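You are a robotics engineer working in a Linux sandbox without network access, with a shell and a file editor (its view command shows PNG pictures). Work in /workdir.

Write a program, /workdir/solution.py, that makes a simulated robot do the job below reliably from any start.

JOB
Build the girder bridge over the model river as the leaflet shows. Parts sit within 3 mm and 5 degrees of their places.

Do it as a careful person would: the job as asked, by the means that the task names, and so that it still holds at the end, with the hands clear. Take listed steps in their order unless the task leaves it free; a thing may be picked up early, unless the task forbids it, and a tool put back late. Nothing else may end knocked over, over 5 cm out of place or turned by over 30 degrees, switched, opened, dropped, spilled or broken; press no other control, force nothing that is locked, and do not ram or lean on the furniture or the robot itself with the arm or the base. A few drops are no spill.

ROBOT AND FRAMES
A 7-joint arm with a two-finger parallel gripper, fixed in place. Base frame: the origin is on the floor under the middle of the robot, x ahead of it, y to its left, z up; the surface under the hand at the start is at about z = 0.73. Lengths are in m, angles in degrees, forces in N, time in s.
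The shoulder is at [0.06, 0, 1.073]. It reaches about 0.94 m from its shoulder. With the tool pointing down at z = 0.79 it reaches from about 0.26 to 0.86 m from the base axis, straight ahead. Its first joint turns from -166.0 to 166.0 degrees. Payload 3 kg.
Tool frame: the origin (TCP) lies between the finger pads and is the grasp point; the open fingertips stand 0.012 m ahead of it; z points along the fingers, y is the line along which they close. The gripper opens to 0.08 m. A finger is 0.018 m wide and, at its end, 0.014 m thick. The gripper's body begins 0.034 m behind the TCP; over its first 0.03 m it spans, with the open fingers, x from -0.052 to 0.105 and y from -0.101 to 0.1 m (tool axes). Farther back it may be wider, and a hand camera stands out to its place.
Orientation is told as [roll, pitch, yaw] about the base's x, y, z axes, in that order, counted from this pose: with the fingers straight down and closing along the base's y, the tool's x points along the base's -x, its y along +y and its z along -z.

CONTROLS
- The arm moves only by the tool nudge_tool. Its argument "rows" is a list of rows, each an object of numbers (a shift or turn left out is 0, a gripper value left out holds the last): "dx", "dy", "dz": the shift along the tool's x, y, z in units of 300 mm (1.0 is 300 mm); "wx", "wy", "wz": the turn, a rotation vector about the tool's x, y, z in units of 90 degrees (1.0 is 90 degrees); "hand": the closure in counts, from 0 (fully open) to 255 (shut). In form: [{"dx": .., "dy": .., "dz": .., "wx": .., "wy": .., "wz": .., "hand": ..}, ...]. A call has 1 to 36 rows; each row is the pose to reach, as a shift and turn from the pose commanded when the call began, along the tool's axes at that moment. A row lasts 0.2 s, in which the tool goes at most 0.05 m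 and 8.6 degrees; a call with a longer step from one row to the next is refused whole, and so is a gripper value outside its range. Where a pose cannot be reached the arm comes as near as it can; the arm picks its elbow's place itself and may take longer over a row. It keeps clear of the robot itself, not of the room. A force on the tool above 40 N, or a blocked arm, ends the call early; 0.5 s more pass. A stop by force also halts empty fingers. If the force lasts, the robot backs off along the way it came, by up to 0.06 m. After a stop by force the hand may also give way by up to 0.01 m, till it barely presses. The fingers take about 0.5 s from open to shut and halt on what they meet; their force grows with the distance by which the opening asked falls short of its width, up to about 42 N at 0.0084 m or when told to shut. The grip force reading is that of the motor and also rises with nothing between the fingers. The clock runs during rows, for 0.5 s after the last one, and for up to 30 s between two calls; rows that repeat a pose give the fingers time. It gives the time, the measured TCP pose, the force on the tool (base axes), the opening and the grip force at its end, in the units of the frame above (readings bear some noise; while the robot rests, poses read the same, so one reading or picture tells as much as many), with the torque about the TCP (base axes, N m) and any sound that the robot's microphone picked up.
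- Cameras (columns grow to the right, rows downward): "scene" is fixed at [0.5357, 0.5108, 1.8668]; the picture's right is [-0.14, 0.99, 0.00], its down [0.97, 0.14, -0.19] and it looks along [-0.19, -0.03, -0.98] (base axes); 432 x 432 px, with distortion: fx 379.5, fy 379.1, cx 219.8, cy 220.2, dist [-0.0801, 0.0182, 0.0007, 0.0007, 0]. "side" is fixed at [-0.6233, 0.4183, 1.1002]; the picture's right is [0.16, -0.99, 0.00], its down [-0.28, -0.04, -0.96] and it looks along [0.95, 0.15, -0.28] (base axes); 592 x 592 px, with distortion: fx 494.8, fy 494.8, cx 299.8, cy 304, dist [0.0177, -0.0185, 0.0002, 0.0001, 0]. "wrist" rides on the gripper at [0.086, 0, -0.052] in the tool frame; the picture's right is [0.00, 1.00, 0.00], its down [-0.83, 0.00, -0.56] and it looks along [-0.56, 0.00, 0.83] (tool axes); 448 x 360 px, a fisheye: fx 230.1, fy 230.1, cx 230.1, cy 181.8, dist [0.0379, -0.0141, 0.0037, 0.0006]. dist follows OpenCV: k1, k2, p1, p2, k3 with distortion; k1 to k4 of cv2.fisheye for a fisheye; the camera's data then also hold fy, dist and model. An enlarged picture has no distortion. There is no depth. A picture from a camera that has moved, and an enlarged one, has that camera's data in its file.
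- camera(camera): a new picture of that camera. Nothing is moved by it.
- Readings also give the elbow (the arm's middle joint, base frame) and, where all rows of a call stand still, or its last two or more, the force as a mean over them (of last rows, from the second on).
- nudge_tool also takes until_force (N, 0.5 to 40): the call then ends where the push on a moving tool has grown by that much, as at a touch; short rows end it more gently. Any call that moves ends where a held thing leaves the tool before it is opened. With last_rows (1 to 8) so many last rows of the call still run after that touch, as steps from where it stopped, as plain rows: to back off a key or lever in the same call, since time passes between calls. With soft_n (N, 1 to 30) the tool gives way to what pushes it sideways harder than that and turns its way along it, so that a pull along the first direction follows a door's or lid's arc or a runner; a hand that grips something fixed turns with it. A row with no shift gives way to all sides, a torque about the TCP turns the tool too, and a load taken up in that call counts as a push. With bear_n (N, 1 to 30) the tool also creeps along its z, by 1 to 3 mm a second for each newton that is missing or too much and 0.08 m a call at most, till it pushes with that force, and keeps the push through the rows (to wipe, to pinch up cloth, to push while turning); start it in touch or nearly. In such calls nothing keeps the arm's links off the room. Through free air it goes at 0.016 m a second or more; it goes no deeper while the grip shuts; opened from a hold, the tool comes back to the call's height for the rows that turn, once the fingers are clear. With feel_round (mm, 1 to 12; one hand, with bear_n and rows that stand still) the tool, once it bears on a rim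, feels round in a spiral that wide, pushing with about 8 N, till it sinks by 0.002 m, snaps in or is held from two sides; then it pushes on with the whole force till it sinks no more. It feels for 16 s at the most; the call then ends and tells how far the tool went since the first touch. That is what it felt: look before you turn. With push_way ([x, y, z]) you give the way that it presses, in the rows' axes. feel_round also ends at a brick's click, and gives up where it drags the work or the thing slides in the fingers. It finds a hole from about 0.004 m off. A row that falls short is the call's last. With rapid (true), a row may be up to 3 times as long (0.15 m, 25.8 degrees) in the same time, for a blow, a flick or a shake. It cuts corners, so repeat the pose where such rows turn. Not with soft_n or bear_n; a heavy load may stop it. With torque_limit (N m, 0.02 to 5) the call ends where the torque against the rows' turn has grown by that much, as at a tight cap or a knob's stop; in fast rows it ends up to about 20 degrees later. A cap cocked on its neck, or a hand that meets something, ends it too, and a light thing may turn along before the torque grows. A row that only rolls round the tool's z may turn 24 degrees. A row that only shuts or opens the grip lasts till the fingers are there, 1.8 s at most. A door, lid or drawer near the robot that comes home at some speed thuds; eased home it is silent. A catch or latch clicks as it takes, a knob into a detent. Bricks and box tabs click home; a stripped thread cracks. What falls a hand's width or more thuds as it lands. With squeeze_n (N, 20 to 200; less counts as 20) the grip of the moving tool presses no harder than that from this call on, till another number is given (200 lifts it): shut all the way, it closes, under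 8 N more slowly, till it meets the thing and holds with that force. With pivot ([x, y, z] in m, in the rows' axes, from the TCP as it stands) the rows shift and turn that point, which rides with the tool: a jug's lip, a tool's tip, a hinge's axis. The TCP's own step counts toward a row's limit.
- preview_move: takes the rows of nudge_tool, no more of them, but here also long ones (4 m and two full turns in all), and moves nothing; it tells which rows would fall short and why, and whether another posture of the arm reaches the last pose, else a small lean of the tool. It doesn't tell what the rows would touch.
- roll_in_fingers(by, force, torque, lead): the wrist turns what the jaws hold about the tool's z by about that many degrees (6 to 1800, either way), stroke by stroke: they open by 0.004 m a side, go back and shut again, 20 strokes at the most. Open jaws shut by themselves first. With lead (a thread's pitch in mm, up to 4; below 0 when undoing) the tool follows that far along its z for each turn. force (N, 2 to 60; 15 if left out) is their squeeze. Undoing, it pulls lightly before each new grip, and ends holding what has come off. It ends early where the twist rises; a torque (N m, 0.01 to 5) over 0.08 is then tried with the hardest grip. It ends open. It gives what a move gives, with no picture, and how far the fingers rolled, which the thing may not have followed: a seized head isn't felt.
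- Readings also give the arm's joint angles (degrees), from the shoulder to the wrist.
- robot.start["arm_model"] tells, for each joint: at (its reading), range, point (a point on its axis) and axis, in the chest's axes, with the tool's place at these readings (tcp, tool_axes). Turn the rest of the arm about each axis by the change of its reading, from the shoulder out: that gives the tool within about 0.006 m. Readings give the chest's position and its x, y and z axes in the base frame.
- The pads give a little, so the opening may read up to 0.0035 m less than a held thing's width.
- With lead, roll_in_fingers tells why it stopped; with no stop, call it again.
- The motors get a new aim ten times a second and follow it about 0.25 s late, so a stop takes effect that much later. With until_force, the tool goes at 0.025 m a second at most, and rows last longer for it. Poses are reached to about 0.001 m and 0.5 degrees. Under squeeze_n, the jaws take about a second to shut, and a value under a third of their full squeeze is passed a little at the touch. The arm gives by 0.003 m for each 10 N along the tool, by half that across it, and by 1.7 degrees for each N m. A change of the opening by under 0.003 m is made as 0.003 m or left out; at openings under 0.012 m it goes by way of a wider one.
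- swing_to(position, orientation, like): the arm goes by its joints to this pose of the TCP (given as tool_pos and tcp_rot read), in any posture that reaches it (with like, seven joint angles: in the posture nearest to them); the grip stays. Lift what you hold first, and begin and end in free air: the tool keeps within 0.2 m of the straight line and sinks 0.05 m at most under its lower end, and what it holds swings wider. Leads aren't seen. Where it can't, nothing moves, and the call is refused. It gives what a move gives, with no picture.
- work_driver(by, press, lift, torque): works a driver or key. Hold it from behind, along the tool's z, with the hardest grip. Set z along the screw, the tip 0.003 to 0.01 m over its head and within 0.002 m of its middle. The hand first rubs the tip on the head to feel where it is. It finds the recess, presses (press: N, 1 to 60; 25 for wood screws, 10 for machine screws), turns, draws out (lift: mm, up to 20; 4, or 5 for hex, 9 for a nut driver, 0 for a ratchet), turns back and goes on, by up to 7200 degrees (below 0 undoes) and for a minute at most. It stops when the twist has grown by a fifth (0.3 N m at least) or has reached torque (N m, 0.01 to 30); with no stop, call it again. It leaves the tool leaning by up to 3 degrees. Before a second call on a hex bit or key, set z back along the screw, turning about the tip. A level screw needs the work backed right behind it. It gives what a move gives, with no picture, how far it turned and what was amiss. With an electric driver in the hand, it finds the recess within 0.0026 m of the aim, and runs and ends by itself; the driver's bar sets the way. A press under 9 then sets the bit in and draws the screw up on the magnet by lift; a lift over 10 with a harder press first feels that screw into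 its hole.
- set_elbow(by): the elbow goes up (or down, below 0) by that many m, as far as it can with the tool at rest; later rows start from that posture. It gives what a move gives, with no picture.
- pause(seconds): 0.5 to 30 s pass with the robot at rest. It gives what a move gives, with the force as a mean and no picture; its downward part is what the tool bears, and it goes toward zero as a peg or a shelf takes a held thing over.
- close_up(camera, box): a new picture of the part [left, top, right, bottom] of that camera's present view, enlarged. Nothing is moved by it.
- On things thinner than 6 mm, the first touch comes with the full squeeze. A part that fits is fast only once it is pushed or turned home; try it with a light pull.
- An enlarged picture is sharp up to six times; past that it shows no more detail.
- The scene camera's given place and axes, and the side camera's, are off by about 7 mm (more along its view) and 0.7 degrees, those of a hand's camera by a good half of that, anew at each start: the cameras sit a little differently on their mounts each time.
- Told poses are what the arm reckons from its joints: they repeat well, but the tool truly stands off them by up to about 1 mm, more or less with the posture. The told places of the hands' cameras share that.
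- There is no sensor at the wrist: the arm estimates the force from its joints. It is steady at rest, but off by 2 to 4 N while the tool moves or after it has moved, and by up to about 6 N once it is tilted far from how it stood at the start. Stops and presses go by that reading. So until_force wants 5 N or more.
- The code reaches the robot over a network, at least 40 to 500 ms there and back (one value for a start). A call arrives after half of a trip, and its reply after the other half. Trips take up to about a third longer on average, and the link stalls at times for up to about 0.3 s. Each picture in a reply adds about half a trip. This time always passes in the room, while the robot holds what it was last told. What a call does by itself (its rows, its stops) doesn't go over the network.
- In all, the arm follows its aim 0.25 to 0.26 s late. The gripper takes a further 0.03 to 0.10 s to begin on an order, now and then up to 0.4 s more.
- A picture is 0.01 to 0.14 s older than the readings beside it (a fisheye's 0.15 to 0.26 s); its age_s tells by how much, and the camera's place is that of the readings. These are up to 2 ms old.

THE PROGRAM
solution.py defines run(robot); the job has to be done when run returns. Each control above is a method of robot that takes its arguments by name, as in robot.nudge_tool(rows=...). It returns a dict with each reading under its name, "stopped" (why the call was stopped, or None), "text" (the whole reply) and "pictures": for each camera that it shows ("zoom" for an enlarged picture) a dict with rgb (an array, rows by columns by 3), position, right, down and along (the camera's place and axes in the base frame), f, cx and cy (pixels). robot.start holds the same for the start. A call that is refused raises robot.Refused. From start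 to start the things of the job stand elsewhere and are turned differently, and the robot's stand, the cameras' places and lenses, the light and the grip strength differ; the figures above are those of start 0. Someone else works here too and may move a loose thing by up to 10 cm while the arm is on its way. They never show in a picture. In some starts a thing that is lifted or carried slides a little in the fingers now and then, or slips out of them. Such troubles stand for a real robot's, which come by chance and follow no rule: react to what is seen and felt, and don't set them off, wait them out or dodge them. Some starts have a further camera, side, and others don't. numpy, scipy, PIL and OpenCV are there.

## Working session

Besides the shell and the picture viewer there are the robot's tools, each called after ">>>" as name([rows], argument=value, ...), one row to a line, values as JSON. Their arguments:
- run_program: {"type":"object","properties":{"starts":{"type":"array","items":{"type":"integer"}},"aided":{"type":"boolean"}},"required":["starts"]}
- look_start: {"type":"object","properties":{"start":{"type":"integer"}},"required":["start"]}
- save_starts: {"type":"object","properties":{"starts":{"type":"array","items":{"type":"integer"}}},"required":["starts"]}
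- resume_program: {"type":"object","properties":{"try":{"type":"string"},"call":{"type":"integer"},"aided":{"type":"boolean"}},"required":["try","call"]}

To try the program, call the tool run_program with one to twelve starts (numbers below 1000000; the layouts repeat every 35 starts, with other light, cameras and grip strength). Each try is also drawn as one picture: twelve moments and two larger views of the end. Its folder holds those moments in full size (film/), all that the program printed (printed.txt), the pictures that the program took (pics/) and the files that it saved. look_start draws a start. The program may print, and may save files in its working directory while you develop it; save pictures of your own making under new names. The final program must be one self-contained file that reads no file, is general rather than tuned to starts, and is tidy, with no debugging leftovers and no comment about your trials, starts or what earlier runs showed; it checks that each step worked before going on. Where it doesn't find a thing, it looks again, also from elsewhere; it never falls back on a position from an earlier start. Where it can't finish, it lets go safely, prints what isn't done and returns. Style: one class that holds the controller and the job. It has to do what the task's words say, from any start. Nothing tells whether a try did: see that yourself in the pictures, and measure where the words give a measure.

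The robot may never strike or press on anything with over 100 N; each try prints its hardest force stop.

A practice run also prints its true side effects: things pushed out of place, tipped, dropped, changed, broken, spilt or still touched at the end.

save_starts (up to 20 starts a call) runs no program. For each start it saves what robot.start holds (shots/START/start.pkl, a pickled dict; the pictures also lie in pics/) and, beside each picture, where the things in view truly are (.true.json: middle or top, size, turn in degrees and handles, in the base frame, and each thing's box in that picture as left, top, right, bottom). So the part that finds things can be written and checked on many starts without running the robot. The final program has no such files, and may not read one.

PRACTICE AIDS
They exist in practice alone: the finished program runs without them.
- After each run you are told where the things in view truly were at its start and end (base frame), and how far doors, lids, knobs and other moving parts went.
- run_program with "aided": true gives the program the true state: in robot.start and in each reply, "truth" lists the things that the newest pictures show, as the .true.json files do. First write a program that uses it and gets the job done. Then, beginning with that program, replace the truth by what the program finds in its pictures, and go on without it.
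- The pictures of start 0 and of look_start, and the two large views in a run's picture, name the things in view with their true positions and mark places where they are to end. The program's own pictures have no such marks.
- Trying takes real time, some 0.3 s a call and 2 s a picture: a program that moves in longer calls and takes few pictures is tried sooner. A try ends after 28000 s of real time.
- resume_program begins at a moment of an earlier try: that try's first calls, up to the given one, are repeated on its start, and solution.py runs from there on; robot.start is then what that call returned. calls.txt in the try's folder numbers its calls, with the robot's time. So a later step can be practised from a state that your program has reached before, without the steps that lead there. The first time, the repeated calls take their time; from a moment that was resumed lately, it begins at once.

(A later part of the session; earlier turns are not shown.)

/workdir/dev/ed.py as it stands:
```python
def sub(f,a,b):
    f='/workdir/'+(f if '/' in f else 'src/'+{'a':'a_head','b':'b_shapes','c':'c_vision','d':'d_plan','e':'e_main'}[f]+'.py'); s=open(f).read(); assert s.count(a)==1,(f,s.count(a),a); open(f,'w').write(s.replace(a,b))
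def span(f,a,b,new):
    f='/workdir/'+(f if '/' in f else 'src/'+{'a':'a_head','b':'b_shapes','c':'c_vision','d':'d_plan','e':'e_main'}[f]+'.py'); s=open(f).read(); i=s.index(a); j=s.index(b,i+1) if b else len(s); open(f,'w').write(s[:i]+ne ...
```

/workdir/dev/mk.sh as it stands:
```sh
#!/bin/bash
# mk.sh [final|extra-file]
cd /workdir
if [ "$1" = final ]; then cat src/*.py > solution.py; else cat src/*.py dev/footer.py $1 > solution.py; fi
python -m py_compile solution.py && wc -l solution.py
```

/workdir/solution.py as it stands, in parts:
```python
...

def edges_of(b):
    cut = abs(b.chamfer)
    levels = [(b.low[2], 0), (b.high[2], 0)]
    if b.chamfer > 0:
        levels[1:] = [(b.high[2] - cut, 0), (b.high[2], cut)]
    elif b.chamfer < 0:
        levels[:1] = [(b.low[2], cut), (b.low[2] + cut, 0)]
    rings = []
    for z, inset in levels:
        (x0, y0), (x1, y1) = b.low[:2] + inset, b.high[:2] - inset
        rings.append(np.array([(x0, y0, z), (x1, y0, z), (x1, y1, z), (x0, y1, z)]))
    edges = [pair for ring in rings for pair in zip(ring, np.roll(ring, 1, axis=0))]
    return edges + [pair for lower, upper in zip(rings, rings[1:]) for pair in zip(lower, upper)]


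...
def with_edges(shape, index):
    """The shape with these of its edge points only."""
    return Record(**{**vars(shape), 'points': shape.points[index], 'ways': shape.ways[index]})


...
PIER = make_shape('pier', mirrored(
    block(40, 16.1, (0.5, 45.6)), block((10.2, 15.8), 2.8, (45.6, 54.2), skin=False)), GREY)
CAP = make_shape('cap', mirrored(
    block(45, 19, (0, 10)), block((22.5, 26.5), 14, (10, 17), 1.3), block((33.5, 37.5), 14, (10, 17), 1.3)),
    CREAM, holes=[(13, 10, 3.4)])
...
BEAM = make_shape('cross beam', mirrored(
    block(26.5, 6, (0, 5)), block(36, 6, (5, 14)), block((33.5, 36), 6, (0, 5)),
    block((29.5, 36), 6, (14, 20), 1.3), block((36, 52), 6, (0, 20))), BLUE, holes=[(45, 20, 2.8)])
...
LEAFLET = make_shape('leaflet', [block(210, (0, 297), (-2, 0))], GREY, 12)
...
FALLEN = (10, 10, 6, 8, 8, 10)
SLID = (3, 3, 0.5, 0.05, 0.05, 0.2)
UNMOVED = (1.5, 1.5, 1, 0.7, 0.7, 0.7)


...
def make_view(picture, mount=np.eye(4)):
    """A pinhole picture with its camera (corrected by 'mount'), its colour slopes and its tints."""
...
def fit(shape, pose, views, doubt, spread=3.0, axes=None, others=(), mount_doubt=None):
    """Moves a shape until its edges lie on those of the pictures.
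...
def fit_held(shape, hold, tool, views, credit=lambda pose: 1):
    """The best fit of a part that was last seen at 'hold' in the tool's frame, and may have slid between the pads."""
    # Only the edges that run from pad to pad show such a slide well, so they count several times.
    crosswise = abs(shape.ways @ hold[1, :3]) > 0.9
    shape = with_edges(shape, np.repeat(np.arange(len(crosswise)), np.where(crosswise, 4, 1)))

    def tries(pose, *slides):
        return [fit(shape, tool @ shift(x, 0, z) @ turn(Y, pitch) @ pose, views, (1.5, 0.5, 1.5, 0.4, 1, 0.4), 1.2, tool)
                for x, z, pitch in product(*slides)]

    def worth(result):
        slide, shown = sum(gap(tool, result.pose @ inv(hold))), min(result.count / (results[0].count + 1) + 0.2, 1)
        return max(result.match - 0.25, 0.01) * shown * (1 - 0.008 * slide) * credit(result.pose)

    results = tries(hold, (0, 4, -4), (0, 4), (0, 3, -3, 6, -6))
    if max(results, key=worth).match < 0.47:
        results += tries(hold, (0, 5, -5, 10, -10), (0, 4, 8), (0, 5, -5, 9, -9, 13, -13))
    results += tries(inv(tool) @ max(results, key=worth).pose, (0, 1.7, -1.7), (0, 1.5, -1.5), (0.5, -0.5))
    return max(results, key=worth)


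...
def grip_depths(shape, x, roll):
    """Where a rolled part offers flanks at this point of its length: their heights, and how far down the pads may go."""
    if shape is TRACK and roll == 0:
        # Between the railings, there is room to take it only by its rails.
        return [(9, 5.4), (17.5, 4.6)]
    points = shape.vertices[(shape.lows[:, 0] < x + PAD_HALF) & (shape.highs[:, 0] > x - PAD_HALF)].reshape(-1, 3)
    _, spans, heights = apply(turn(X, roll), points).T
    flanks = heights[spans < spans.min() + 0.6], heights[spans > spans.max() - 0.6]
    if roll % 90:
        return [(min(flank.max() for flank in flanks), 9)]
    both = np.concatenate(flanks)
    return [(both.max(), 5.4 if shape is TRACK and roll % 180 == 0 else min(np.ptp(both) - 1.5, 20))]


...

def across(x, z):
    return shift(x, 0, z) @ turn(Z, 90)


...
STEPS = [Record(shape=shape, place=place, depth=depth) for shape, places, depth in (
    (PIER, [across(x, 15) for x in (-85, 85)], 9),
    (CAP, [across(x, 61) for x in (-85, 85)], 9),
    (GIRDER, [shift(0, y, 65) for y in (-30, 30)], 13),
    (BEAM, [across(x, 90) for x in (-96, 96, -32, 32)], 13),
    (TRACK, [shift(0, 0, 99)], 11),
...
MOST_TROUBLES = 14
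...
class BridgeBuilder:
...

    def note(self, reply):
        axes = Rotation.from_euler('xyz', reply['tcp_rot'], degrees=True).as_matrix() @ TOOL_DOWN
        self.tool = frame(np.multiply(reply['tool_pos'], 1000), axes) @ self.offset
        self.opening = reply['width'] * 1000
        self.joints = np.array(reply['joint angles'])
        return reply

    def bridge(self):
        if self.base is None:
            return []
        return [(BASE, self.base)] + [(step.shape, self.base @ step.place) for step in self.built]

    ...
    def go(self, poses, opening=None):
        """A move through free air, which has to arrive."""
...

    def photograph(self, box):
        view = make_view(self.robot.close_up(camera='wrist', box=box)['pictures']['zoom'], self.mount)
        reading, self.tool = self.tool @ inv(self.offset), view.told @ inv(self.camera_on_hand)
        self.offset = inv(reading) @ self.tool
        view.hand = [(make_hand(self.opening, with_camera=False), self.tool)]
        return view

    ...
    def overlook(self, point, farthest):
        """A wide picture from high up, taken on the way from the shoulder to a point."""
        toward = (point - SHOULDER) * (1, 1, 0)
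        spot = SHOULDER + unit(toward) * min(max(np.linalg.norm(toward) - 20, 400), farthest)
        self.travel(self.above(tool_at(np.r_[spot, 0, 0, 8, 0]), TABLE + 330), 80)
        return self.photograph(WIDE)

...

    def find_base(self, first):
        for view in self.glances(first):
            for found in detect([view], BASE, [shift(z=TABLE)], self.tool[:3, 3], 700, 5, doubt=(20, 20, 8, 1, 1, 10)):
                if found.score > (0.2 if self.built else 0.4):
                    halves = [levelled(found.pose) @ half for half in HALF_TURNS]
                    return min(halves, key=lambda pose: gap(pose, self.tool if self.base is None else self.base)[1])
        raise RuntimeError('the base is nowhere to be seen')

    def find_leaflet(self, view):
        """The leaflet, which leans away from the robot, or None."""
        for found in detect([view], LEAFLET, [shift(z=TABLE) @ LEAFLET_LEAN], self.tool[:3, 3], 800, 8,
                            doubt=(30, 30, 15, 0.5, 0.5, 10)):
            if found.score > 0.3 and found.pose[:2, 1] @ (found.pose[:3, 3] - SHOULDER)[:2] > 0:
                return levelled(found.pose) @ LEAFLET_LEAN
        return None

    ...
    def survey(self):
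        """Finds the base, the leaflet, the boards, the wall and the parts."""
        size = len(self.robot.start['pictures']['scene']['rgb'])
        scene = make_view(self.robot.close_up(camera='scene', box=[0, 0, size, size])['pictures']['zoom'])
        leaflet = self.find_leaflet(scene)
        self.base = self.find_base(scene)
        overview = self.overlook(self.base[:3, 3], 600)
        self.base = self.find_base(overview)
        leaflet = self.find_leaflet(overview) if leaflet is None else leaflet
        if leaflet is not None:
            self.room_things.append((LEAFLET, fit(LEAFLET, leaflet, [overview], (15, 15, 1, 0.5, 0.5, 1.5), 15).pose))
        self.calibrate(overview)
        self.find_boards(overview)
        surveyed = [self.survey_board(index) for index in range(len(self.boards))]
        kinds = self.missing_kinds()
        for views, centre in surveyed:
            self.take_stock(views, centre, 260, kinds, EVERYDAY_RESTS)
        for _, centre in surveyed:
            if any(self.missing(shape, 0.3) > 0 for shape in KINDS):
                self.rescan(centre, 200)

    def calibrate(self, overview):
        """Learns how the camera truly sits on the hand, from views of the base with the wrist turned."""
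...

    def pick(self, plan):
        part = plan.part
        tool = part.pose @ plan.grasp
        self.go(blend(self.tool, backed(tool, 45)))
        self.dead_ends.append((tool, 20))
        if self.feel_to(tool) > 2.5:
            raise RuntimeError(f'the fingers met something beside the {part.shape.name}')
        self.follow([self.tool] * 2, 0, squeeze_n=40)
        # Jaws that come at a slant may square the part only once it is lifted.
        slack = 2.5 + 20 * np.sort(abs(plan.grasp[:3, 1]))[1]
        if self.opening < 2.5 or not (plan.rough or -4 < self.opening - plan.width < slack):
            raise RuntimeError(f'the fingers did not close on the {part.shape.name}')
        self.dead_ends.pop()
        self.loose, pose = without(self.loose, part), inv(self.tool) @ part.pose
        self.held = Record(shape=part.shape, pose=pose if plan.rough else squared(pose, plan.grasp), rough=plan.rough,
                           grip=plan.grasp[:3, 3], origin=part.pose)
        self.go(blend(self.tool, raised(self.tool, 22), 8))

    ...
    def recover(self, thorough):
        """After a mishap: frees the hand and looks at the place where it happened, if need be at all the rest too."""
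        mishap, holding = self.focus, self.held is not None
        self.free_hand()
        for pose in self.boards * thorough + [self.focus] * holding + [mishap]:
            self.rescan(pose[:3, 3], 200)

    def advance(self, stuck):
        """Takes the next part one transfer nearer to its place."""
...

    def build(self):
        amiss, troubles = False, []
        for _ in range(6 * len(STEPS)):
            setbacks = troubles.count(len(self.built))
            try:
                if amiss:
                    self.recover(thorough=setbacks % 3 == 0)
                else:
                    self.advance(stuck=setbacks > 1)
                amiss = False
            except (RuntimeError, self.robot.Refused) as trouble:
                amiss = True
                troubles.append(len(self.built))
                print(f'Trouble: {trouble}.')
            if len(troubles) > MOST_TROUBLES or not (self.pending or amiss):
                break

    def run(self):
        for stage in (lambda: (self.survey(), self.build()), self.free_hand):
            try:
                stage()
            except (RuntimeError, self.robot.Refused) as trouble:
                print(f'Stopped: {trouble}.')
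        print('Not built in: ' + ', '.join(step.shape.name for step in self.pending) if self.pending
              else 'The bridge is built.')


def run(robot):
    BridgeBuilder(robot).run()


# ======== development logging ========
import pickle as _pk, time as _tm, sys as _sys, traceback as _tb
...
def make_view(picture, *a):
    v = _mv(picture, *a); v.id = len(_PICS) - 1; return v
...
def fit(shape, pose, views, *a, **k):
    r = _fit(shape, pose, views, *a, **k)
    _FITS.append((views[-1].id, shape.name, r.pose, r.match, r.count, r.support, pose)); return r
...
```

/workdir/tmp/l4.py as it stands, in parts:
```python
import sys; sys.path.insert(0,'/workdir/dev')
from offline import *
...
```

```bash
cd /workdir; cat > tmp/e4.py <<'EOF'
import sys; sys.path.insert(0,'/workdir/dev')
from ed import *
sub('e','''    def photograph(self, box):
''','''    def photograph_scene(self):
        height, width = self.robot.start['pictures']['scene']['rgb'].shape[:2]
        return make_view(self.robot.close_up(camera='scene', box=[0, 0, width, height])['pictures']['zoom'])

    def photograph(self, box):
        """A picture by the wrist camera, whose told place also brings the tool's pose up to date."""
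''')
span('e','''        size = len(self.robot.start['pictures']['scene']['rgb'])''','''        self.calibrate(overview)''','''        self.base, self.boards, self.loose, self.room_things = None, [], [], self.room_things[:1]
        scene = self.photograph_scene()
        self.base = self.find_base(scene)
        overview = self.overlook(self.base[:3, 3], 600)
        self.base = self.find_base(overview)
        for view in (scene, self.photograph_scene(), overview):
            leaflet = self.find_leaflet(view)
            if leaflet is not None:
                leaflet = fit(LEAFLET, leaflet, [overview], (15, 15, 1, 0.5, 0.5, 1.5), 15).pose
                self.room_things.append((LEAFLET, leaflet))
                break
''')
sub('e','''    def find_base(self, first):
''','''    def find_base(self, first):
        """The rough pose of the base, from a first picture or from further ones."""
''')
sub('e','''    def note(self, reply):
''','''    def note(self, reply):
        """Takes the tool's pose, the opening and the joint angles from a reply."""
''')
sub('e','''    def pick(self, plan):
''','''    def pick(self, plan):
        """Grips a part as planned, checks the grip by its width, and lifts the part a little."""
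''')
span('e','    def build(self):','def run(robot):','''    def build(self):
        """Surveys the table and works through the steps; after a mishap, it looks anew and carries on from there."""
        surveyed, amiss, troubles = False, False, []
        for _ in range(6 * len(STEPS)):
            setbacks = troubles.count(len(self.built))
            try:
                if not surveyed:
                    self.survey()
                elif amiss:
                    self.recover(thorough=setbacks % 3 == 0)
                else:
                    self.advance(stuck=setbacks > 1)
                surveyed, amiss = True, False
            except (RuntimeError, self.robot.Refused) as trouble:
                amiss = True
                troubles.append(len(self.built))
                print(f'Trouble: {trouble}.')
            if len(troubles) > MOST_TROUBLES or not (self.pending or amiss):
                break

    def run(self):
        """Builds the bridge. However that ends, the hand is freed and what is left undone is told."""
        for stage in (self.build, self.free_hand):
            try:
                stage()
            except Exception as trouble:
                print(f'Stopped: {trouble}.')
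        undone = ', '.join(step.shape.name for step in self.pending)
        print(f'Not built in: {undone}.' if undone else 'The bridge is built.')


''')
sub('e','''def across(x, z):''','''def crosswise(x, z):''')
sub('e','(PIER, [across(x, 15)','(PIER, [crosswise(x, 15)')
sub('e','(CAP, [across(x, 61)','(CAP, [crosswise(x, 61)')
sub('e','(BEAM, [across(x, 90)','(BEAM, [crosswise(x, 90)')
sub('c','''    crosswise = abs(shape.ways @ hold[1, :3]) > 0.9
    shape = with_edges(shape, np.repeat(np.arange(len(crosswise)), np.where(crosswise, 4, 1)))
''','''    telling = abs(shape.ways @ hold[1, :3]) > 0.9
    shape = with_edges(shape, np.repeat(np.arange(len(telling)), np.where(telling, 4, 1)))
''')
sub('c','''views, (1.5, 0.5, 1.5, 0.4, 1, 0.4), 1.2, tool)''','''views, IN_HAND, 1.2, tool)''')
sub('c','SLID = (3, 3, 0.5, 0.05, 0.05, 0.2)\n','SLID = (3, 3, 0.5, 0.05, 0.05, 0.2)\nIN_HAND = (1.5, 0.5, 1.5, 0.4, 1, 0.4)\n')
sub('d','''"""Where a rolled part offers flanks at this point of its length: their heights, and how far down the pads may go."""''','''"""The flanks of a rolled part at this point of its length: their heights, and how far down the pads may go."""''')
sub('b','''def edges_of(b):
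''','''def edges_of(b):
    """The edges of a block and of its chamfer, as pairs of points."""
''')
EOF
python tmp/e4.py; python dev/unused.py; dev/mk.sh final; grep -n -i -E "trial|start [0-9]|layout|debug|earlier|open\(|pickle|truth" solution.py
```

```text
unused ['__init__']
unread fields set()
[]
no doc ['__init__', 'fingers_room', 'fit_for_it', 'seated']
1640 solution.py
```

>>> run_program(starts=[2000,2001,2002,2003,2004,2005,2006,2007,2008,2009])

```text
start 2000: the program ran to its end; ended at 554 s after 349 calls; force stops 0; side effects: none; picture: runs/043_start2000/film.png
truly, at the start (base frame, m): river base middle [0.412, 0.468, 0.742], turned 30.0 degrees; stone pier middle [0.069, 0.648, 0.765], turned -44.0 degrees; pier cap middle [0.258, 0.633, 0.746], turned -153.0 degrees; plate girder middle [0.293, 0.749, 0.757], turned -54.0 degrees; cross beam middle [0.218, 0.574, 0.748], turned 38.0 degrees; cross beam middle [0.138, 0.772, 0.748], turned -140.0 degrees; bridge railing middle [0.259, 0.724, 0.758], turned -54.0 degrees; stone pier middle [0.592, 0.093, 0.765], turned 123.0 degrees; pier cap middle [0.544, 0.173, 0.746], turned -45.0 degrees; plate girder middle [0.675, 0.345, 0.757], turned -45.0 degrees; cross beam middle [0.499, 0.218, 0.748], turned -45.0 degrees; cross beam middle [0.463, 0.255, 0.748], turned -45.0 degrees; bridge railing middle [0.646, 0.315, 0.758], turned -45.0 degrees; track deck middle [0.599, 0.269, 0.747], turned -45.0 degrees; bridge parts board middle [0.199, 0.68, 0.743], turned -54.0 degrees
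truly, at the end (base frame, m): river base middle [0.412, 0.468, 0.742], turned 30.0 degrees; stone pier middle [0.339, 0.426, 0.773], turned 30.0 degrees; pier cap middle [0.339, 0.426, 0.8], turned -150.0 degrees; plate girder middle [0.398, 0.494, 0.815], turned -150.0 degrees; cross beam middle [0.33, 0.42, 0.831], turned 30.0 degrees; cross beam middle [0.441, 0.484, 0.831], turned -150.0 degrees; bridge railing middle [0.391, 0.507, 0.85], turned -150.0 degrees; stone pier middle [0.486, 0.511, 0.773], turned -150.0 degrees; pier cap middle [0.486, 0.51, 0.8], turned 30.0 degrees; plate girder middle [0.428, 0.442, 0.815], turned -150.0 degrees; cross beam middle [0.385, 0.453, 0.831], turned 30.0 degrees; cross beam middle [0.496, 0.516, 0.831], turned 30.0 degrees; bridge railing middle [0.435, 0.429, 0.85], turned -150.0 degrees; track deck middle [0.413, 0.468, 0.838], turned 30.0 degrees; bridge leaflet middle [0.659, 0.658, 0.863], turned -42.0 degrees; bridge deck board middle [0.593, 0.263, 0.743], turned -45.0 degrees
The bridge is built.

start 2001: the program ran to its end; ended at 604 s after 376 calls; force stops 0; side effects: none; picture: runs/043_start2001/film.png
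truly, at the start (base frame, m): river base middle [0.35, 0.439, 0.742], turned -131.0 degrees; stone pier middle [0.114, 0.496, 0.765], turned 129.0 degrees; pier cap middle [0.051, 0.733, 0.746], turned -134.0 degrees; plate girder middle [0.213, 0.729, 0.757], turned -47.0 degrees; cross beam middle [-0.022, 0.663, 0.748], turned 21.0 degrees; cross beam middle [0.206, 0.581, 0.748], turned -160.0 degrees; bridge railing middle [0.182, 0.701, 0.758], turned -47.0 degrees; stone pier middle [0.547, 0.042, 0.765], turned 34.0 degrees; pier cap middle [0.523, 0.124, 0.746], turned -44.0 degrees; plate girder middle [0.652, 0.297, 0.757], turned -44.0 degrees; cross beam middle [0.478, 0.168, 0.748], turned -44.0 degrees; cross beam middle [0.408, 0.22, 0.748], turned -73.0 degrees; bridge railing middle [0.623, 0.267, 0.758], turned -44.0 degrees; track deck middle [0.578, 0.221, 0.747], turned -44.0 degrees; bridge deck board middle [0.571, 0.214, 0.743], turned -44.0 degrees
truly, at the end (base frame, m): river base middle [0.35, 0.439, 0.742], turned -131.0 degrees; stone pier middle [0.293, 0.376, 0.773], turned -131.0 degrees; pier cap middle [0.406, 0.503, 0.8], turned -132.0 degrees; plate girder middle [0.327, 0.459, 0.815], turned -132.0 degrees; cross beam middle [0.371, 0.463, 0.831], turned 48.0 degrees; cross beam middle [0.414, 0.511, 0.831], turned -132.0 degrees; bridge railing middle [0.317, 0.469, 0.85], turned -132.0 degrees; stone pier middle [0.405, 0.503, 0.773], turned 49.0 degrees; pier cap middle [0.293, 0.376, 0.8], turned 49.0 degrees; plate girder middle [0.372, 0.42, 0.815], turned -132.0 degrees; cross beam middle [0.328, 0.415, 0.831], turned 49.0 degrees; cross beam middle [0.286, 0.367, 0.831], turned 49.0 degrees; bridge railing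 middle [0.384, 0.409, 0.85], turned -132.0 degrees; track deck middle [0.35, 0.439, 0.838], turned -131.0 degrees; bridge leaflet middle [0.673, 0.565, 0.863], turned -49.0 degrees; bridge parts board middle [0.128, 0.65, 0.743], turned -47.0 degrees
Trouble: the cap has slipped from the fingers.
The bridge is built.

start 2002: the program ran to its end; ended at 1922 s after 1031 calls; force stops 0; side effects: none; picture: runs/043_start2002/film.png
truly, at the start (base frame, m): river base middle [0.496, 0.46, 0.742], turned -144.0 degrees; stone pier middle [0.27, 0.68, 0.765], turned 113.0 degrees; pier cap middle [0.195, 0.582, 0.746], turned 144.0 degrees; plate girder middle [0.336, 0.761, 0.757], turned -42.0 degrees; cross beam middle [0.158, 0.736, 0.748], turned 149.0 degrees; cross beam middle [0.337, 0.574, 0.748], turned -91.0 degrees; bridge railing middle [0.308, 0.73, 0.758], turned -42.0 degrees; stone pier middle [0.677, 0.023, 0.757], turned 46.0 degrees; pier cap middle [0.745, 0.074, 0.746], turned 19.0 degrees; plate girder middle [0.809, 0.298, 0.757], turned -43.0 degrees; cross beam middle [0.639, 0.164, 0.748], turned -43.0 degrees; cross beam middle [0.568, 0.174, 0.748], turned 158.0 degrees; bridge railing middle [0.781, 0.268, 0.758], turned -43.0 degrees; track deck middle [0.736, 0.22, 0.747], turned -43.0 degrees; bridge parts board middle [0.258, 0.676, 0.743], turned -42.0 degrees
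truly, at the end (base frame, m): river base middle [0.496, 0.46, 0.742], turned -144.0 degrees; stone pier middle [0.565, 0.509, 0.773], turned 35.0 degrees; pier cap middle [0.566, 0.509, 0.8], turned -144.0 degrees; plate girder middle [0.479, 0.484, 0.815], turned -144.0 degrees; cross beam middle [0.47, 0.441, 0.831], turned 36.0 degrees; cross beam middle [0.575, 0.516, 0.831], turned -144.0 degrees; bridge railing middle [0.664, 0.139, 0.84], turned -134.0 degrees; stone pier middle [0.427, 0.41, 0.773], turned 36.0 degrees; pier cap middle [0.428, 0.41, 0.8], turned 36.0 degrees; plate girder middle [0.514, 0.435, 0.815], turned -144.0 degrees; cross beam middle [0.523, 0.479, 0.831], turned 36.0 degrees; cross beam middle [0.419, 0.404, 0.831], turned -144.0 degrees; bridge railing middle [0.47, 0.496, 0.85], turned 36.0 degrees; track deck middle [0.497, 0.46, 0.838], turned -144.0 degrees; bridge deck board middle [0.725, 0.212, 0.743], turned -42.0 degrees
Trouble: the railing does not seem to sit right.
Trouble: the fingers met something beside the railing.
Trouble: the railing is not where it was.
Trouble: the fingers did not close on the railing.
Trouble: the fingers met something beside the railing.
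Trouble: there is no way to grip the railing.
Trouble: the railing is not where it was.
Trouble: the fingers met something beside the railing.
Trouble: there is no way to grip the railing.
Trouble: there is no way to grip the railing.
Trouble: there is no way to grip the railing.
Trouble: there is no way to grip the railing.
Trouble: the railing is not where it was.
Trouble: there is no way to grip the railing.
Trouble: there is no way to grip the railing.
Not built in: railing.

start 2003: the program ran to its end; ended at 553 s after 341 calls; force stops 0; side effects: none; picture: runs/043_start2003/film.png
truly, at the start (base frame, m): river base middle [0.268, 0.432, 0.742], turned 29.0 degrees; stone pier middle [-0.016, 0.751, 0.765], turned -68.0 degrees; pier cap middle [0.004, 0.624, 0.746], turned -71.0 degrees; plate girder middle [0.144, 0.746, 0.757], turned -48.0 degrees; cross beam middle [0.136, 0.615, 0.748], turned 32.0 degrees; cross beam middle [0.097, 0.531, 0.747], turned -72.0 degrees; bridge railing middle [0.112, 0.718, 0.758], turned -48.0 degrees; stone pier middle [0.47, 0.109, 0.765], turned 133.0 degrees; pier cap middle [0.312, 0.196, 0.746], turned 141.0 degrees; plate girder middle [0.541, 0.339, 0.757], turned -33.0 degrees; cross beam middle [0.433, 0.141, 0.748], turned 142.0 degrees; cross beam middle [0.525, 0.419, 0.74], turned 67.0 degrees; bridge railing middle [0.518, 0.304, 0.758], turned -33.0 degrees; track deck middle [0.482, 0.249, 0.747], turned -33.0 degrees; bridge parts board middle [0.057, 0.668, 0.743], turned -48.0 degrees
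truly, at the end (base frame, m): river base middle [0.268, 0.432, 0.742], turned 29.0 degrees; stone pier middle [0.193, 0.391, 0.773], turned -151.0 degrees; pier cap middle [0.194, 0.391, 0.8], turned -151.0 degrees; plate girder middle [0.253, 0.457, 0.815], turned -151.0 degrees; cross beam middle [0.184, 0.385, 0.831], turned 29.0 degrees; cross beam middle [0.296, 0.447, 0.831], turned -151.0 degrees; bridge railing middle [0.247, 0.471, 0.85], turned -151.0 degrees; stone pier middle [0.342, 0.473, 0.773], turned -151.0 degrees; pier cap middle [0.342, 0.472, 0.8], turned -151.0 degrees; plate girder middle [0.282, 0.405, 0.815], turned 29.0 degrees; cross beam middle [0.24, 0.415, 0.831], turned -151.0 degrees; cross beam middle [0.351, 0.478, 0.831], turned -151.0 degrees; bridge railing middle [0.289, 0.393, 0.85], turned 29.0 degrees; track deck middle [0.268, 0.431, 0.838], turned 29.0 degrees; bridge leaflet middle [0.598, 0.658, 0.863], turned -49.0 degrees; bridge parts board middle [0.057, 0.668, 0.743], turned -48.0 degrees
The bridge is built.

start 2004: the program ran to its end; ended at 553 s after 373 calls; force stops 0; side effects: none; picture: runs/043_start2004/film.png
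truly, at the start (base frame, m): river base middle [0.482, 0.413, 0.742], turned 57.0 degrees; stone pier middle [0.158, 0.603, 0.765], turned -161.0 degrees; pier cap middle [0.181, 0.76, 0.746], turned -126.0 degrees; plate girder middle [0.346, 0.748, 0.757], turned -42.0 degrees; cross beam middle [0.147, 0.719, 0.748], turned 41.0 degrees; cross beam middle [0.323, 0.603, 0.748], turned 123.0 degrees; bridge railing middle [0.318, 0.717, 0.758], turned -42.0 degrees; stone pier middle [0.708, 0.093, 0.765], turned -84.0 degrees; pier cap middle [0.651, 0.142, 0.746], turned -46.0 degrees; plate girder middle [0.785, 0.311, 0.757], turned -46.0 degrees; cross beam middle [0.607, 0.187, 0.748], turned -46.0 degrees; cross beam middle [0.525, 0.193, 0.748], turned 161.0 degrees; bridge railing middle [0.755, 0.282, 0.758], turned -46.0 degrees; track deck middle [0.708, 0.237, 0.747], turned -46.0 degrees
truly, at the end (base frame, m): river base middle [0.482, 0.414, 0.742], turned 57.0 degrees; stone pier middle [0.527, 0.485, 0.773], turned -123.0 degrees; pier cap middle [0.528, 0.485, 0.8], turned -123.0 degrees; plate girder middle [0.457, 0.43, 0.815], turned -123.0 degrees; cross beam middle [0.5, 0.441, 0.831], turned 58.0 degrees; cross beam middle [0.535, 0.494, 0.831], turned 57.0 degrees; bridge railing middle [0.445, 0.437, 0.85], turned -123.0 degrees; stone pier middle [0.436, 0.342, 0.773], turned 57.0 degrees; pier cap middle [0.437, 0.342, 0.8], turned 57.0 degrees; plate girder middle [0.508, 0.398, 0.815], turned -123.0 degrees; cross beam middle [0.466, 0.387, 0.831], turned 58.0 degrees; cross beam middle [0.431, 0.333, 0.831], turned -123.0 degrees; bridge railing middle [0.521, 0.389, 0.85], turned -123.0 degrees; track deck middle [0.482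, 0.413, 0.838], turned -123.0 degrees; bridge leaflet middle [0.803, 0.572, 0.863], turned -37.0 degrees; bridge deck board middle [0.703, 0.231, 0.743], turned -46.0 degrees
Trouble: the girder has slipped from the fingers.
The bridge is built.

start 2005: the program ran to its end; ended at 535 s after 377 calls; force stops 0; side effects: none; picture: runs/043_start2005/film.png
truly, at the start (base frame, m): river base middle [0.381, 0.417, 0.742], turned -36.0 degrees; stone pier middle [0.063, 0.68, 0.765], turned 167.0 degrees; pier cap middle [0.189, 0.567, 0.746], turned -119.0 degrees; plate girder middle [0.214, 0.677, 0.757], turned -49.0 degrees; cross beam middle [0.032, 0.6, 0.748], turned -146.0 degrees; cross beam middle [0.143, 0.472, 0.748], turned 67.0 degrees; bridge railing middle [0.182, 0.649, 0.758], turned -49.0 degrees; stone pier middle [0.62, 0.01, 0.765], turned 46.0 degrees; pier cap middle [0.553, -0.047, 0.746], turned 79.0 degrees; plate girder middle [0.632, 0.229, 0.757], turned -37.0 degrees; cross beam middle [0.476, 0.079, 0.748], turned -37.0 degrees; cross beam middle [0.395, 0.143, 0.746], turned -84.0 degrees; bridge railing middle [0.607, 0.196, 0.758], turned -37.0 degrees; track deck middle [0.568, 0.144, 0.747], turned -37.0 degrees; bridge deck board middle [0.563, 0.137, 0.743], turned -37.0 degrees; bridge leaflet middle [0.62, 0.614, 0.863], turned -46.0 degrees
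truly, at the end (base frame, m): river base middle [0.38, 0.416, 0.742], turned -37.0 degrees; stone pier middle [0.312, 0.467, 0.773], turned 143.0 degrees; pier cap middle [0.312, 0.466, 0.8], turned 143.0 degrees; plate girder middle [0.397, 0.44, 0.815], turned -37.0 degrees; cross beam middle [0.354, 0.435, 0.831], turned 143.0 degrees; cross beam middle [0.302, 0.473, 0.831], turned -37.0 degrees; bridge railing middle [0.406, 0.451, 0.85], turned -36.0 degrees; stone pier middle [0.448, 0.365, 0.773], turned 144.0 degrees; pier cap middle [0.448, 0.365, 0.8], turned 143.0 degrees; plate girder middle [0.361, 0.392, 0.815], turned -37.0 degrees; cross beam middle [0.405, 0.397, 0.831], turned -37.0 degrees; cross beam middle [0.456, 0.358, 0.831], turned -37.0 degrees; bridge railing middle [0.352, 0.379, 0.85], turned -36.0 degrees; track deck middle [0.38, 0.415, 0.838], turned -37.0 degrees; bridge leaflet middle [0.62, 0.614, 0.863], turned -46.0 degrees; bridge parts board middle [0.127, 0.6, 0.743], turned -49.0 degrees
Trouble: the pier is not where it was.
The bridge is built.

start 2006: the program ran to its end; ended at 587 s after 389 calls; force stops 0; side effects: none; picture: runs/043_start2006/film.png
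truly, at the start (base frame, m): river base middle [0.437, 0.302, 0.742], turned -122.0 degrees; stone pier middle [0.057, 0.533, 0.765], turned -139.0 degrees; pier cap middle [0.113, 0.696, 0.746], turned 65.0 degrees; plate girder middle [0.283, 0.681, 0.757], turned -49.0 degrees; cross beam middle [0.306, 0.541, 0.748], turned -127.0 degrees; cross beam middle [0.165, 0.445, 0.748], turned 16.0 degrees; bridge railing middle [0.252, 0.654, 0.758], turned -49.0 degrees; stone pier middle [0.677, -0.025, 0.764], turned 25.0 degrees; pier cap middle [0.592, 0.041, 0.746], turned -40.0 degrees; plate girder middle [0.707, 0.224, 0.757], turned -40.0 degrees; cross beam middle [0.544, 0.081, 0.748], turned -40.0 degrees; cross beam middle [0.504, 0.115, 0.748], turned -40.0 degrees; bridge railing middle [0.68, 0.192, 0.758], turned -40.0 degrees; track deck middle [0.638, 0.142, 0.747], turned -40.0 degrees; bridge deck board middle [0.633, 0.135, 0.743], turned -40.0 degrees; bridge leaflet middle [0.705, 0.527, 0.863], turned -35.0 degrees
truly, at the end (base frame, m): river base middle [0.437, 0.302, 0.742], turned -122.0 degrees; stone pier middle [0.482, 0.374, 0.773], turned -122.0 degrees; pier cap middle [0.482, 0.374, 0.8], turned 58.0 degrees; plate girder middle [0.412, 0.318, 0.815], turned -122.0 degrees; cross beam middle [0.488, 0.384, 0.831], turned -121.0 degrees; cross beam middle [0.455, 0.329, 0.831], turned 58.0 degrees; bridge railing middle [0.399, 0.326, 0.85], turned -122.0 degrees; stone pier middle [0.392, 0.23, 0.773], turned 58.0 degrees; pier cap middle [0.393, 0.23, 0.8], turned 58.0 degrees; plate girder middle [0.464, 0.286, 0.815], turned -122.0 degrees; cross beam middle [0.421, 0.275, 0.831], turned 58.0 degrees; cross beam middle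 [0.387, 0.221, 0.831], turned 59.0 degrees; bridge railing middle [0.476, 0.279, 0.85], turned 58.0 degrees; track deck middle [0.437, 0.302, 0.838], turned 58.0 degrees; bridge leaflet middle [0.705, 0.527, 0.863], turned -35.0 degrees; bridge deck board middle [0.633, 0.135, 0.743], turned -40.0 degrees
Trouble: the girder has slipped from the fingers.
Trouble: the track is not where it was.
The bridge is built.

start 2007: the program ran to its end; ended at 586 s after 339 calls; force stops 0; side effects: none; picture: runs/043_start2007/film.png
truly, at the start (base frame, m): river base middle [0.414, 0.363, 0.742], turned -120.0 degrees; stone pier middle [0.158, 0.632, 0.765], turned 99.0 degrees; pier cap middle [0.073, 0.569, 0.746], turned 66.0 degrees; plate girder middle [0.329, 0.653, 0.757], turned -49.0 degrees; cross beam middle [0.179, 0.525, 0.748], turned 134.0 degrees; cross beam middle [0.204, 0.429, 0.748], turned 130.0 degrees; bridge railing middle [0.298, 0.626, 0.758], turned -49.0 degrees; stone pier middle [0.647, 0.032, 0.765], turned -37.0 degrees; pier cap middle [0.592, 0.074, 0.746], turned -37.0 degrees; plate girder middle [0.699, 0.261, 0.757], turned -37.0 degrees; cross beam middle [0.523, 0.086, 0.748], turned -68.0 degrees; cross beam middle [0.485, 0.137, 0.748], turned 153.0 degrees; bridge railing middle [0.674, 0.228, 0.758], turned -37.0 degrees; track deck middle [0.634, 0.176, 0.747], turned -37.0 degrees; bridge parts board middle [0.242, 0.577, 0.743], turned -49.0 degrees
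truly, at the end (base frame, m): river base middle [0.414, 0.363, 0.742], turned -120.0 degrees; stone pier middle [0.456, 0.437, 0.773], turned 60.0 degrees; pier cap middle [0.457, 0.437, 0.8], turned 60.0 degrees; plate girder middle [0.389, 0.378, 0.815], turned -120.0 degrees; cross beam middle [0.43, 0.391, 0.831], turned 60.0 degrees; cross beam middle [0.463, 0.447, 0.831], turned 60.0 degrees; bridge railing middle [0.376, 0.385, 0.85], turned -120.0 degrees; stone pier middle [0.371, 0.289, 0.773], turned 60.0 degrees; pier cap middle [0.372, 0.289, 0.8], turned 60.0 degrees; plate girder middle [0.441, 0.349, 0.815], turned -120.0 degrees; cross beam middle [0.398, 0.336, 0.831], turned 60.0 degrees; cross beam middle [0.366, 0.281, 0.831], turned -120.0 degrees; bridge railing middle [0.454, 0.341, 0.85], turned 60.0 degrees; track deck middle [0.414, 0.363, 0.838], turned -120.0 degrees; bridge leaflet middle [0.672, 0.564, 0.863], turned -46.0 degrees; bridge parts board middle [0.242, 0.577, 0.743], turned -49.0 degrees
The bridge is built.

start 2008: the program ran to its end; ended at 643 s after 434 calls; force stops 0; side effects: none; picture: runs/043_start2008/film.png
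truly, at the start (base frame, m): river base middle [0.53, 0.081, 0.742], turned -161.0 degrees; stone pier middle [0.443, 0.503, 0.764], turned 180.0 degrees; pier cap middle [0.46, 0.239, 0.746], turned 64.0 degrees; plate girder middle [0.675, 0.359, 0.757], turned -92.0 degrees; cross beam middle [0.494, 0.392, 0.748], turned 144.0 degrees; cross beam middle [0.574, 0.317, 0.748], turned -158.0 degrees; bridge railing middle [0.633, 0.361, 0.758], turned -92.0 degrees; stone pier middle [0.419, -0.384, 0.765], turned 151.0 degrees; pier cap middle [0.47, -0.295, 0.746], turned -97.0 degrees; plate girder middle [0.686, -0.293, 0.757], turned -97.0 degrees; cross beam middle [0.478, -0.232, 0.748], turned -97.0 degrees; cross beam middle [0.464, -0.144, 0.748], turned -13.0 degrees; bridge railing middle [0.645, -0.288, 0.758], turned -97.0 degrees; track deck middle [0.58, -0.279, 0.747], turned -97.0 degrees; bridge deck board middle [0.571, -0.278, 0.743], turned -97.0 degrees
truly, at the end (base frame, m): river base middle [0.53, 0.081, 0.742], turned -161.0 degrees; stone pier middle [0.45, 0.054, 0.773], turned -161.0 degrees; pier cap middle [0.45, 0.054, 0.8], turned 19.0 degrees; plate girder middle [0.54, 0.052, 0.815], turned -162.0 degrees; cross beam middle [0.561, 0.091, 0.831], turned -162.0 degrees; cross beam middle [0.622, 0.11, 0.831], turned -162.0 degrees; bridge railing middle [0.545, 0.037, 0.85], turned -162.0 degrees; stone pier middle [0.611, 0.108, 0.773], turned 19.0 degrees; pier cap middle [0.611, 0.107, 0.8], turned 18.0 degrees; plate girder middle [0.521, 0.109, 0.815], turned -162.0 degrees; cross beam middle [0.5, 0.07, 0.831], turned 18.0 degrees; cross beam middle [0.439, 0.05, 0.831], turned 18.0 degrees; bridge railing middle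 [0.516, 0.122, 0.85], turned -162.0 degrees; track deck middle [0.53, 0.08, 0.838], turned -162.0 degrees; bridge parts board middle [0.559, 0.364, 0.743], turned -92.0 degrees; bridge leaflet middle [0.924, -0.054, 0.863], turned -86.0 degrees
Trouble: the pier has slipped from the fingers.
Trouble: the cap is not where it was.
Trouble: the cross beam has slipped from the fingers.
The bridge is built.

start 2009: the program ran to its end; ended at 619 s after 350 calls; force stops 0; side effects: none; picture: runs/043_start2009/film.png
truly, at the start (base frame, m): river base middle [0.445, 0.448, 0.742], turned 52.0 degrees; stone pier middle [0.104, 0.812, 0.765], turned 38.0 degrees; pier cap middle [0.056, 0.605, 0.746], turned -160.0 degrees; plate girder middle [0.243, 0.808, 0.757], turned -47.0 degrees; cross beam middle [0.02, 0.734, 0.748], turned -27.0 degrees; cross beam middle [0.236, 0.652, 0.748], turned -18.0 degrees; bridge railing middle [0.213, 0.779, 0.758], turned -47.0 degrees; stone pier middle [0.594, 0.095, 0.765], turned 25.0 degrees; pier cap middle [0.559, 0.165, 0.746], turned -53.0 degrees; plate girder middle [0.712, 0.318, 0.757], turned -53.0 degrees; cross beam middle [0.482, 0.185, 0.748], turned 149.0 degrees; cross beam middle [0.485, 0.298, 0.748], turned -44.0 degrees; bridge railing middle [0.678, 0.292, 0.758], turned -53.0 degrees; track deck middle [0.697, 0.149, 0.743], turned -50.0 degrees; bridge parts board middle [0.159, 0.729, 0.743], turned -47.0 degrees
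truly, at the end (base frame, m): river base middle [0.445, 0.448, 0.742], turned 52.0 degrees; stone pier middle [0.497, 0.516, 0.773], turned 52.0 degrees; pier cap middle [0.498, 0.516, 0.8], turned -128.0 degrees; plate girder middle [0.422, 0.467, 0.815], turned -128.0 degrees; cross beam middle [0.466, 0.474, 0.831], turned -128.0 degrees; cross beam middle [0.505, 0.524, 0.831], turned 52.0 degrees; bridge railing middle [0.411, 0.476, 0.85], turned -128.0 degrees; stone pier middle [0.393, 0.381, 0.773], turned 52.0 degrees; pier cap middle [0.393, 0.381, 0.8], turned 52.0 degrees; plate girder middle [0.47, 0.431, 0.815], turned -128.0 degrees; cross beam middle [0.427, 0.424, 0.831], turned -128.0 degrees; cross beam middle [0.387, 0.373, 0.831], turned -128.0 degrees; bridge railing middle [0.482, 0.421, 0.85], turned -128.0 degrees; track deck middle [0.446, 0.448, 0.838], turned 52.0 degrees; bridge leaflet middle [0.712, 0.666, 0.863], turned -64.0 degrees; bridge deck board middle [0.62, 0.247, 0.743], turned -53.0 degrees
The bridge is built.
```

View /workdir/runs/043_start2002/film.png

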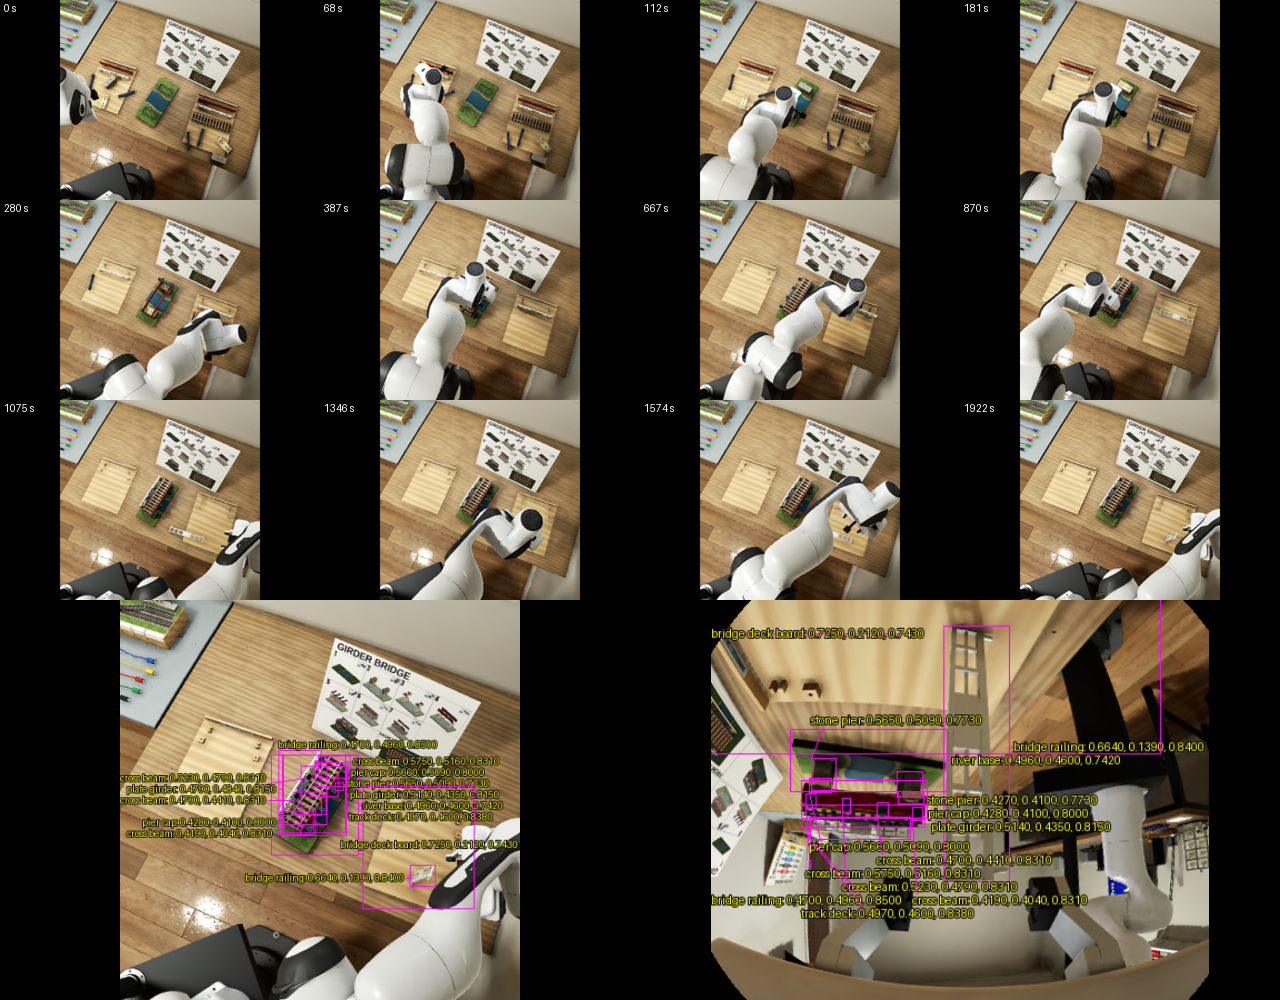

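```bash
cd /workdir; cp solution.py solution_043.py; mv solution_043.py dev/; ls runs/043_start2002 runs/043_start2002/* | head -30; sed -n '270,420p' runs/043_start2002/calls.txt | awk '{printf "%s:%s:%s ", $1,$2,substr($4,1,5)} END{print ""}'
```

```text
runs/043_start2002/calls.txt
runs/043_start2002/film.png
runs/043_start2002/printed.txt
runs/043_start2002/solution.py

runs/043_start2002:
calls.txt
film
film.png
pics
printed.txt
solution.py

runs/043_start2002/film:
00_0s.png
01_68s.png
02_112s.png
03_181s.png
04_280s.png
05_387s.png
06_667s.png
07_870s.png
08_1075s.png
09_1346s.png
10_1574s.png
11_1922s.png

runs/043_start2002/pics:
000_scene.json
000_scene.png
270:390.8:close 271:393.9:nudge 272:394.9:nudge 273:395.9:nudge 274:397.1:nudge 275:398.7:nudge 276:398.8:close 277:398.9:previ 278:401.1:nudge 279:401.2:close 280:403.8:previ 281:403.9:previ 282:408.5:nudge 283:408.6:close 284:410.8:nudge 285:410.9:close 286:412.5:nudge 287:414.9:nudge 288:416.1:nudge 289:417.5:nudge 290:421.9:nudge 291:422.0:close 292:422.1:close 293:425.1:nudge 294:425.2:close 295:425.4:close 296:427.8:nudge 297:428.8:nudge 298:428.9:close 299:431.1:nudge 300:432.7:nudge 301:432.8:close 302:433.0:previ 303:435.1:nudge 304:435.2:close 305:439.0:nudge 306:439.8:nudge 307:439.9:previ 308:442.7:nudge 309:442.8:close 310:442.9:previ 311:446.1:nudge 312:446.2:close 313:476.3:previ 314:476.6:previ 315:480.6:nudge 316:480.7:close 317:482.9:nudge 318:482.9:close 319:484.5:nudge 320:486.9:nudge 321:488.1:nudge 322:490.1:nudge 323:490.2:previ 324:493.6:nudge 325:493.6:close 326:493.8:previ 327:498.0:nudge 328:498.1:close 329:517.7:previ 330:517.9:previ 331:520.9:nudge 332:521.0:close 333:523.2:nudge 334:523.2:close 335:524.9:nudge 336:526.4:nudge 337:526.5:previ 338:531.7:nudge 339:531.7:close 340:531.9:previ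 341:536.1:nudge 342:536.2:close 343:553.6:previ 344:553.7:previ 345:559.5:nudge 346:560.8:nudge 347:560.9:close 348:563.1:nudge 349:563.2:close 350:564.8:nudge 351:567.2:nudge 352:573.0:nudge 353:574.5:nudge 354:576.7:nudge 355:576.8:previ 356:582.4:nudge 357:582.5:close 358:582.6:previ 359:586.8:nudge 360:586.9:close 361:604.3:previ 362:609.7:nudge 363:610.7:nudge 364:610.8:close 365:611.0:previ 366:615.2:nudge 367:615.2:close 368:632.3:previ 369:636.5:nudge 370:636.6:close 371:636.7:previ 372:640.9:nudge 373:641.0:close 374:657.5:previ 375:657.6:previ 376:663.4:nudge 377:664.5:nudge 378:664.6:close 379:666.9:nudge 380:666.9:close 381:668.5:nudge 382:670.0:nudge 383:671.2:nudge 384:673.0:nudge 385:673.1:previ 386:676.5:nudge 387:676.6:close 388:676.7:previ 389:680.9:nudge 390:681.0:close 391:697.7:previ 392:697.8:previ 393:700.8:nudge 394:700.9:close 395:703.1:nudge 396:703.2:close 397:707.6:nudge 398:709.0:nudge 399:710.6:nudge 400:710.7:previ 401:715.7:nudge 402:715.8:close 403:715.9:previ 404:720.1:nudge 405:720.2:close 406:734.1:previ 407:734.1:previ 408:739.9:nudge 409:741.1:nudge 410:741.2:close 411:743.4:nudge 412:743.5:close 413:745.1:nudge 414:746.9:nudge 415:747.0:previ 416:752.4:nudge 417:752.5:close 418:752.6:previ 419:756.8:nudge 420:756.9:close 
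```

```bash
cd /workdir; ls runs/043_start2002/pics | wc -l; ls runs/043_start2002/pics | sed -n '1,8p;170,200p' | tr '\n' ' '; cat runs/043_start2002/pics/$(ls runs/043_start2002/pics | grep json | sed -n 20p); awk '$4=="close_up"{n++; printf "%d=c%d ", n,$1} END{print ""}' runs/043_start2002/calls.txt | cut -c 600-1500; cat dev/m.py; du -sh runs/043_start2002/pics
```

```text
520
000_scene.json 000_scene.png 000_side.json 000_side.png 000_wrist.json 000_wrist.png 001_zoom.json 001_zoom.png 246_zoom.png 249_zoom.json 249_zoom.png 255_zoom.json 255_zoom.png 257_zoom.json 257_zoom.png 263_zoom.json 263_zoom.png 266_zoom.json 266_zoom.png 270_zoom.json 270_zoom.png 272_zoom.json 272_zoom.png 280_zoom.json 280_zoom.png 282_zoom.json 282_zoom.png 287_zoom.json 287_zoom.png 291_zoom.json 291_zoom.png 295_zoom.json 295_zoom.png 297_zoom.json 297_zoom.png 304_zoom.json 304_zoom.png 306_zoom.json 306_zoom.png {"position": [0.6161, 0.4375, 0.89], "right": [-0.8188, -0.574, -0.0039], "down": [-0.4739, 0.6721, 0.569], "along": [-0.3239, 0.4678, -0.8224], "f": 214.5, "cx": 224.0, "cy": 279.4, "age_s": 0.191}=c291 82=c292 83=c294 84=c295 85=c298 86=c301 87=c304 88=c309 89=c312 90=c316 91=c318 92=c325 93=c328 94=c332 95=c334 96=c339 97=c342 98=c347 99=c349 100=c357 101=c360 102=c364 103=c367 104=c370 105=c373 106=c378 107=c380 108=c387 109=c390 110=c394 111=c396 112=c402 113=c405 114=c410 115=c412 116=c417 117=c420 118=c424 119=c427 120=c430 121=c433 122=c438 123=c440 124=c447 125=c450 126=c455 127=c457 128=c463 129=c464 130=c466 131=c467 132=c469 133=c470 134=c473 135=c475 136=c478 137=c481 138=c489 139=c491 140=c497 141=c499 142=c507 143=c511 144=c516 145=c519 146=c523 147=c525 148=c535 149=c537 150=c551 151=c554 152=c558 153=c560 154=c568 155=c570 156=c580 157=c583 158=c587 159=c590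 160=c593 161=c596 162=c600 163=c602 164=c609 165=c611 166=c621 167=c623 168=c627 169=c629 170=c644 171=c647 172=c652 173=c654 174=c660 175=c662 176=c671 177=c674 178=c679 179=c682 180=c687 181=c689 182=c693 183=
import sys,cv2,numpy as np
# usage: m.py out cols scale files...
out=sys.argv[1]; cols=int(sys.argv[2]); sc=float(sys.argv[3]); fs=sys.argv[4:]
ims=[cv2.imread(f) for f in fs]
ims=[cv2.resize(i,None,fx=sc,fy=sc,interpolation=cv2.INTER_CUBIC if sc>1 else cv2.INTER_AREA) for i in ims]
H=max(i.shape[0] for i in ims); W=max(i.shape[1] for i in ims)
rows=(len(ims)+cols-1)//cols
M=np.zeros((rows*H,cols*W,3),np.uint8)
for k,i in enumerate(ims):
    r,c=divmod(k,cols); M[r*H:r*H+i.shape[0],c*W:c*W+i.shape[1]]=i
    cv2.putText(M,fs[k].split('/')[-1][:-4],(c*W+3,r*H+14),0,0.45,(0,255,255),1)
cv2.imwrite(out,M)
68M	runs/043_start2002/pics
```

```bash
cd /workdir; F=$(ls runs/043_start2002/pics/*zoom.png | sort -V | sed -n '81,92p'); python dev/m.py tmp/a.png 4 0.9 $F
```

```text
(no output)
```

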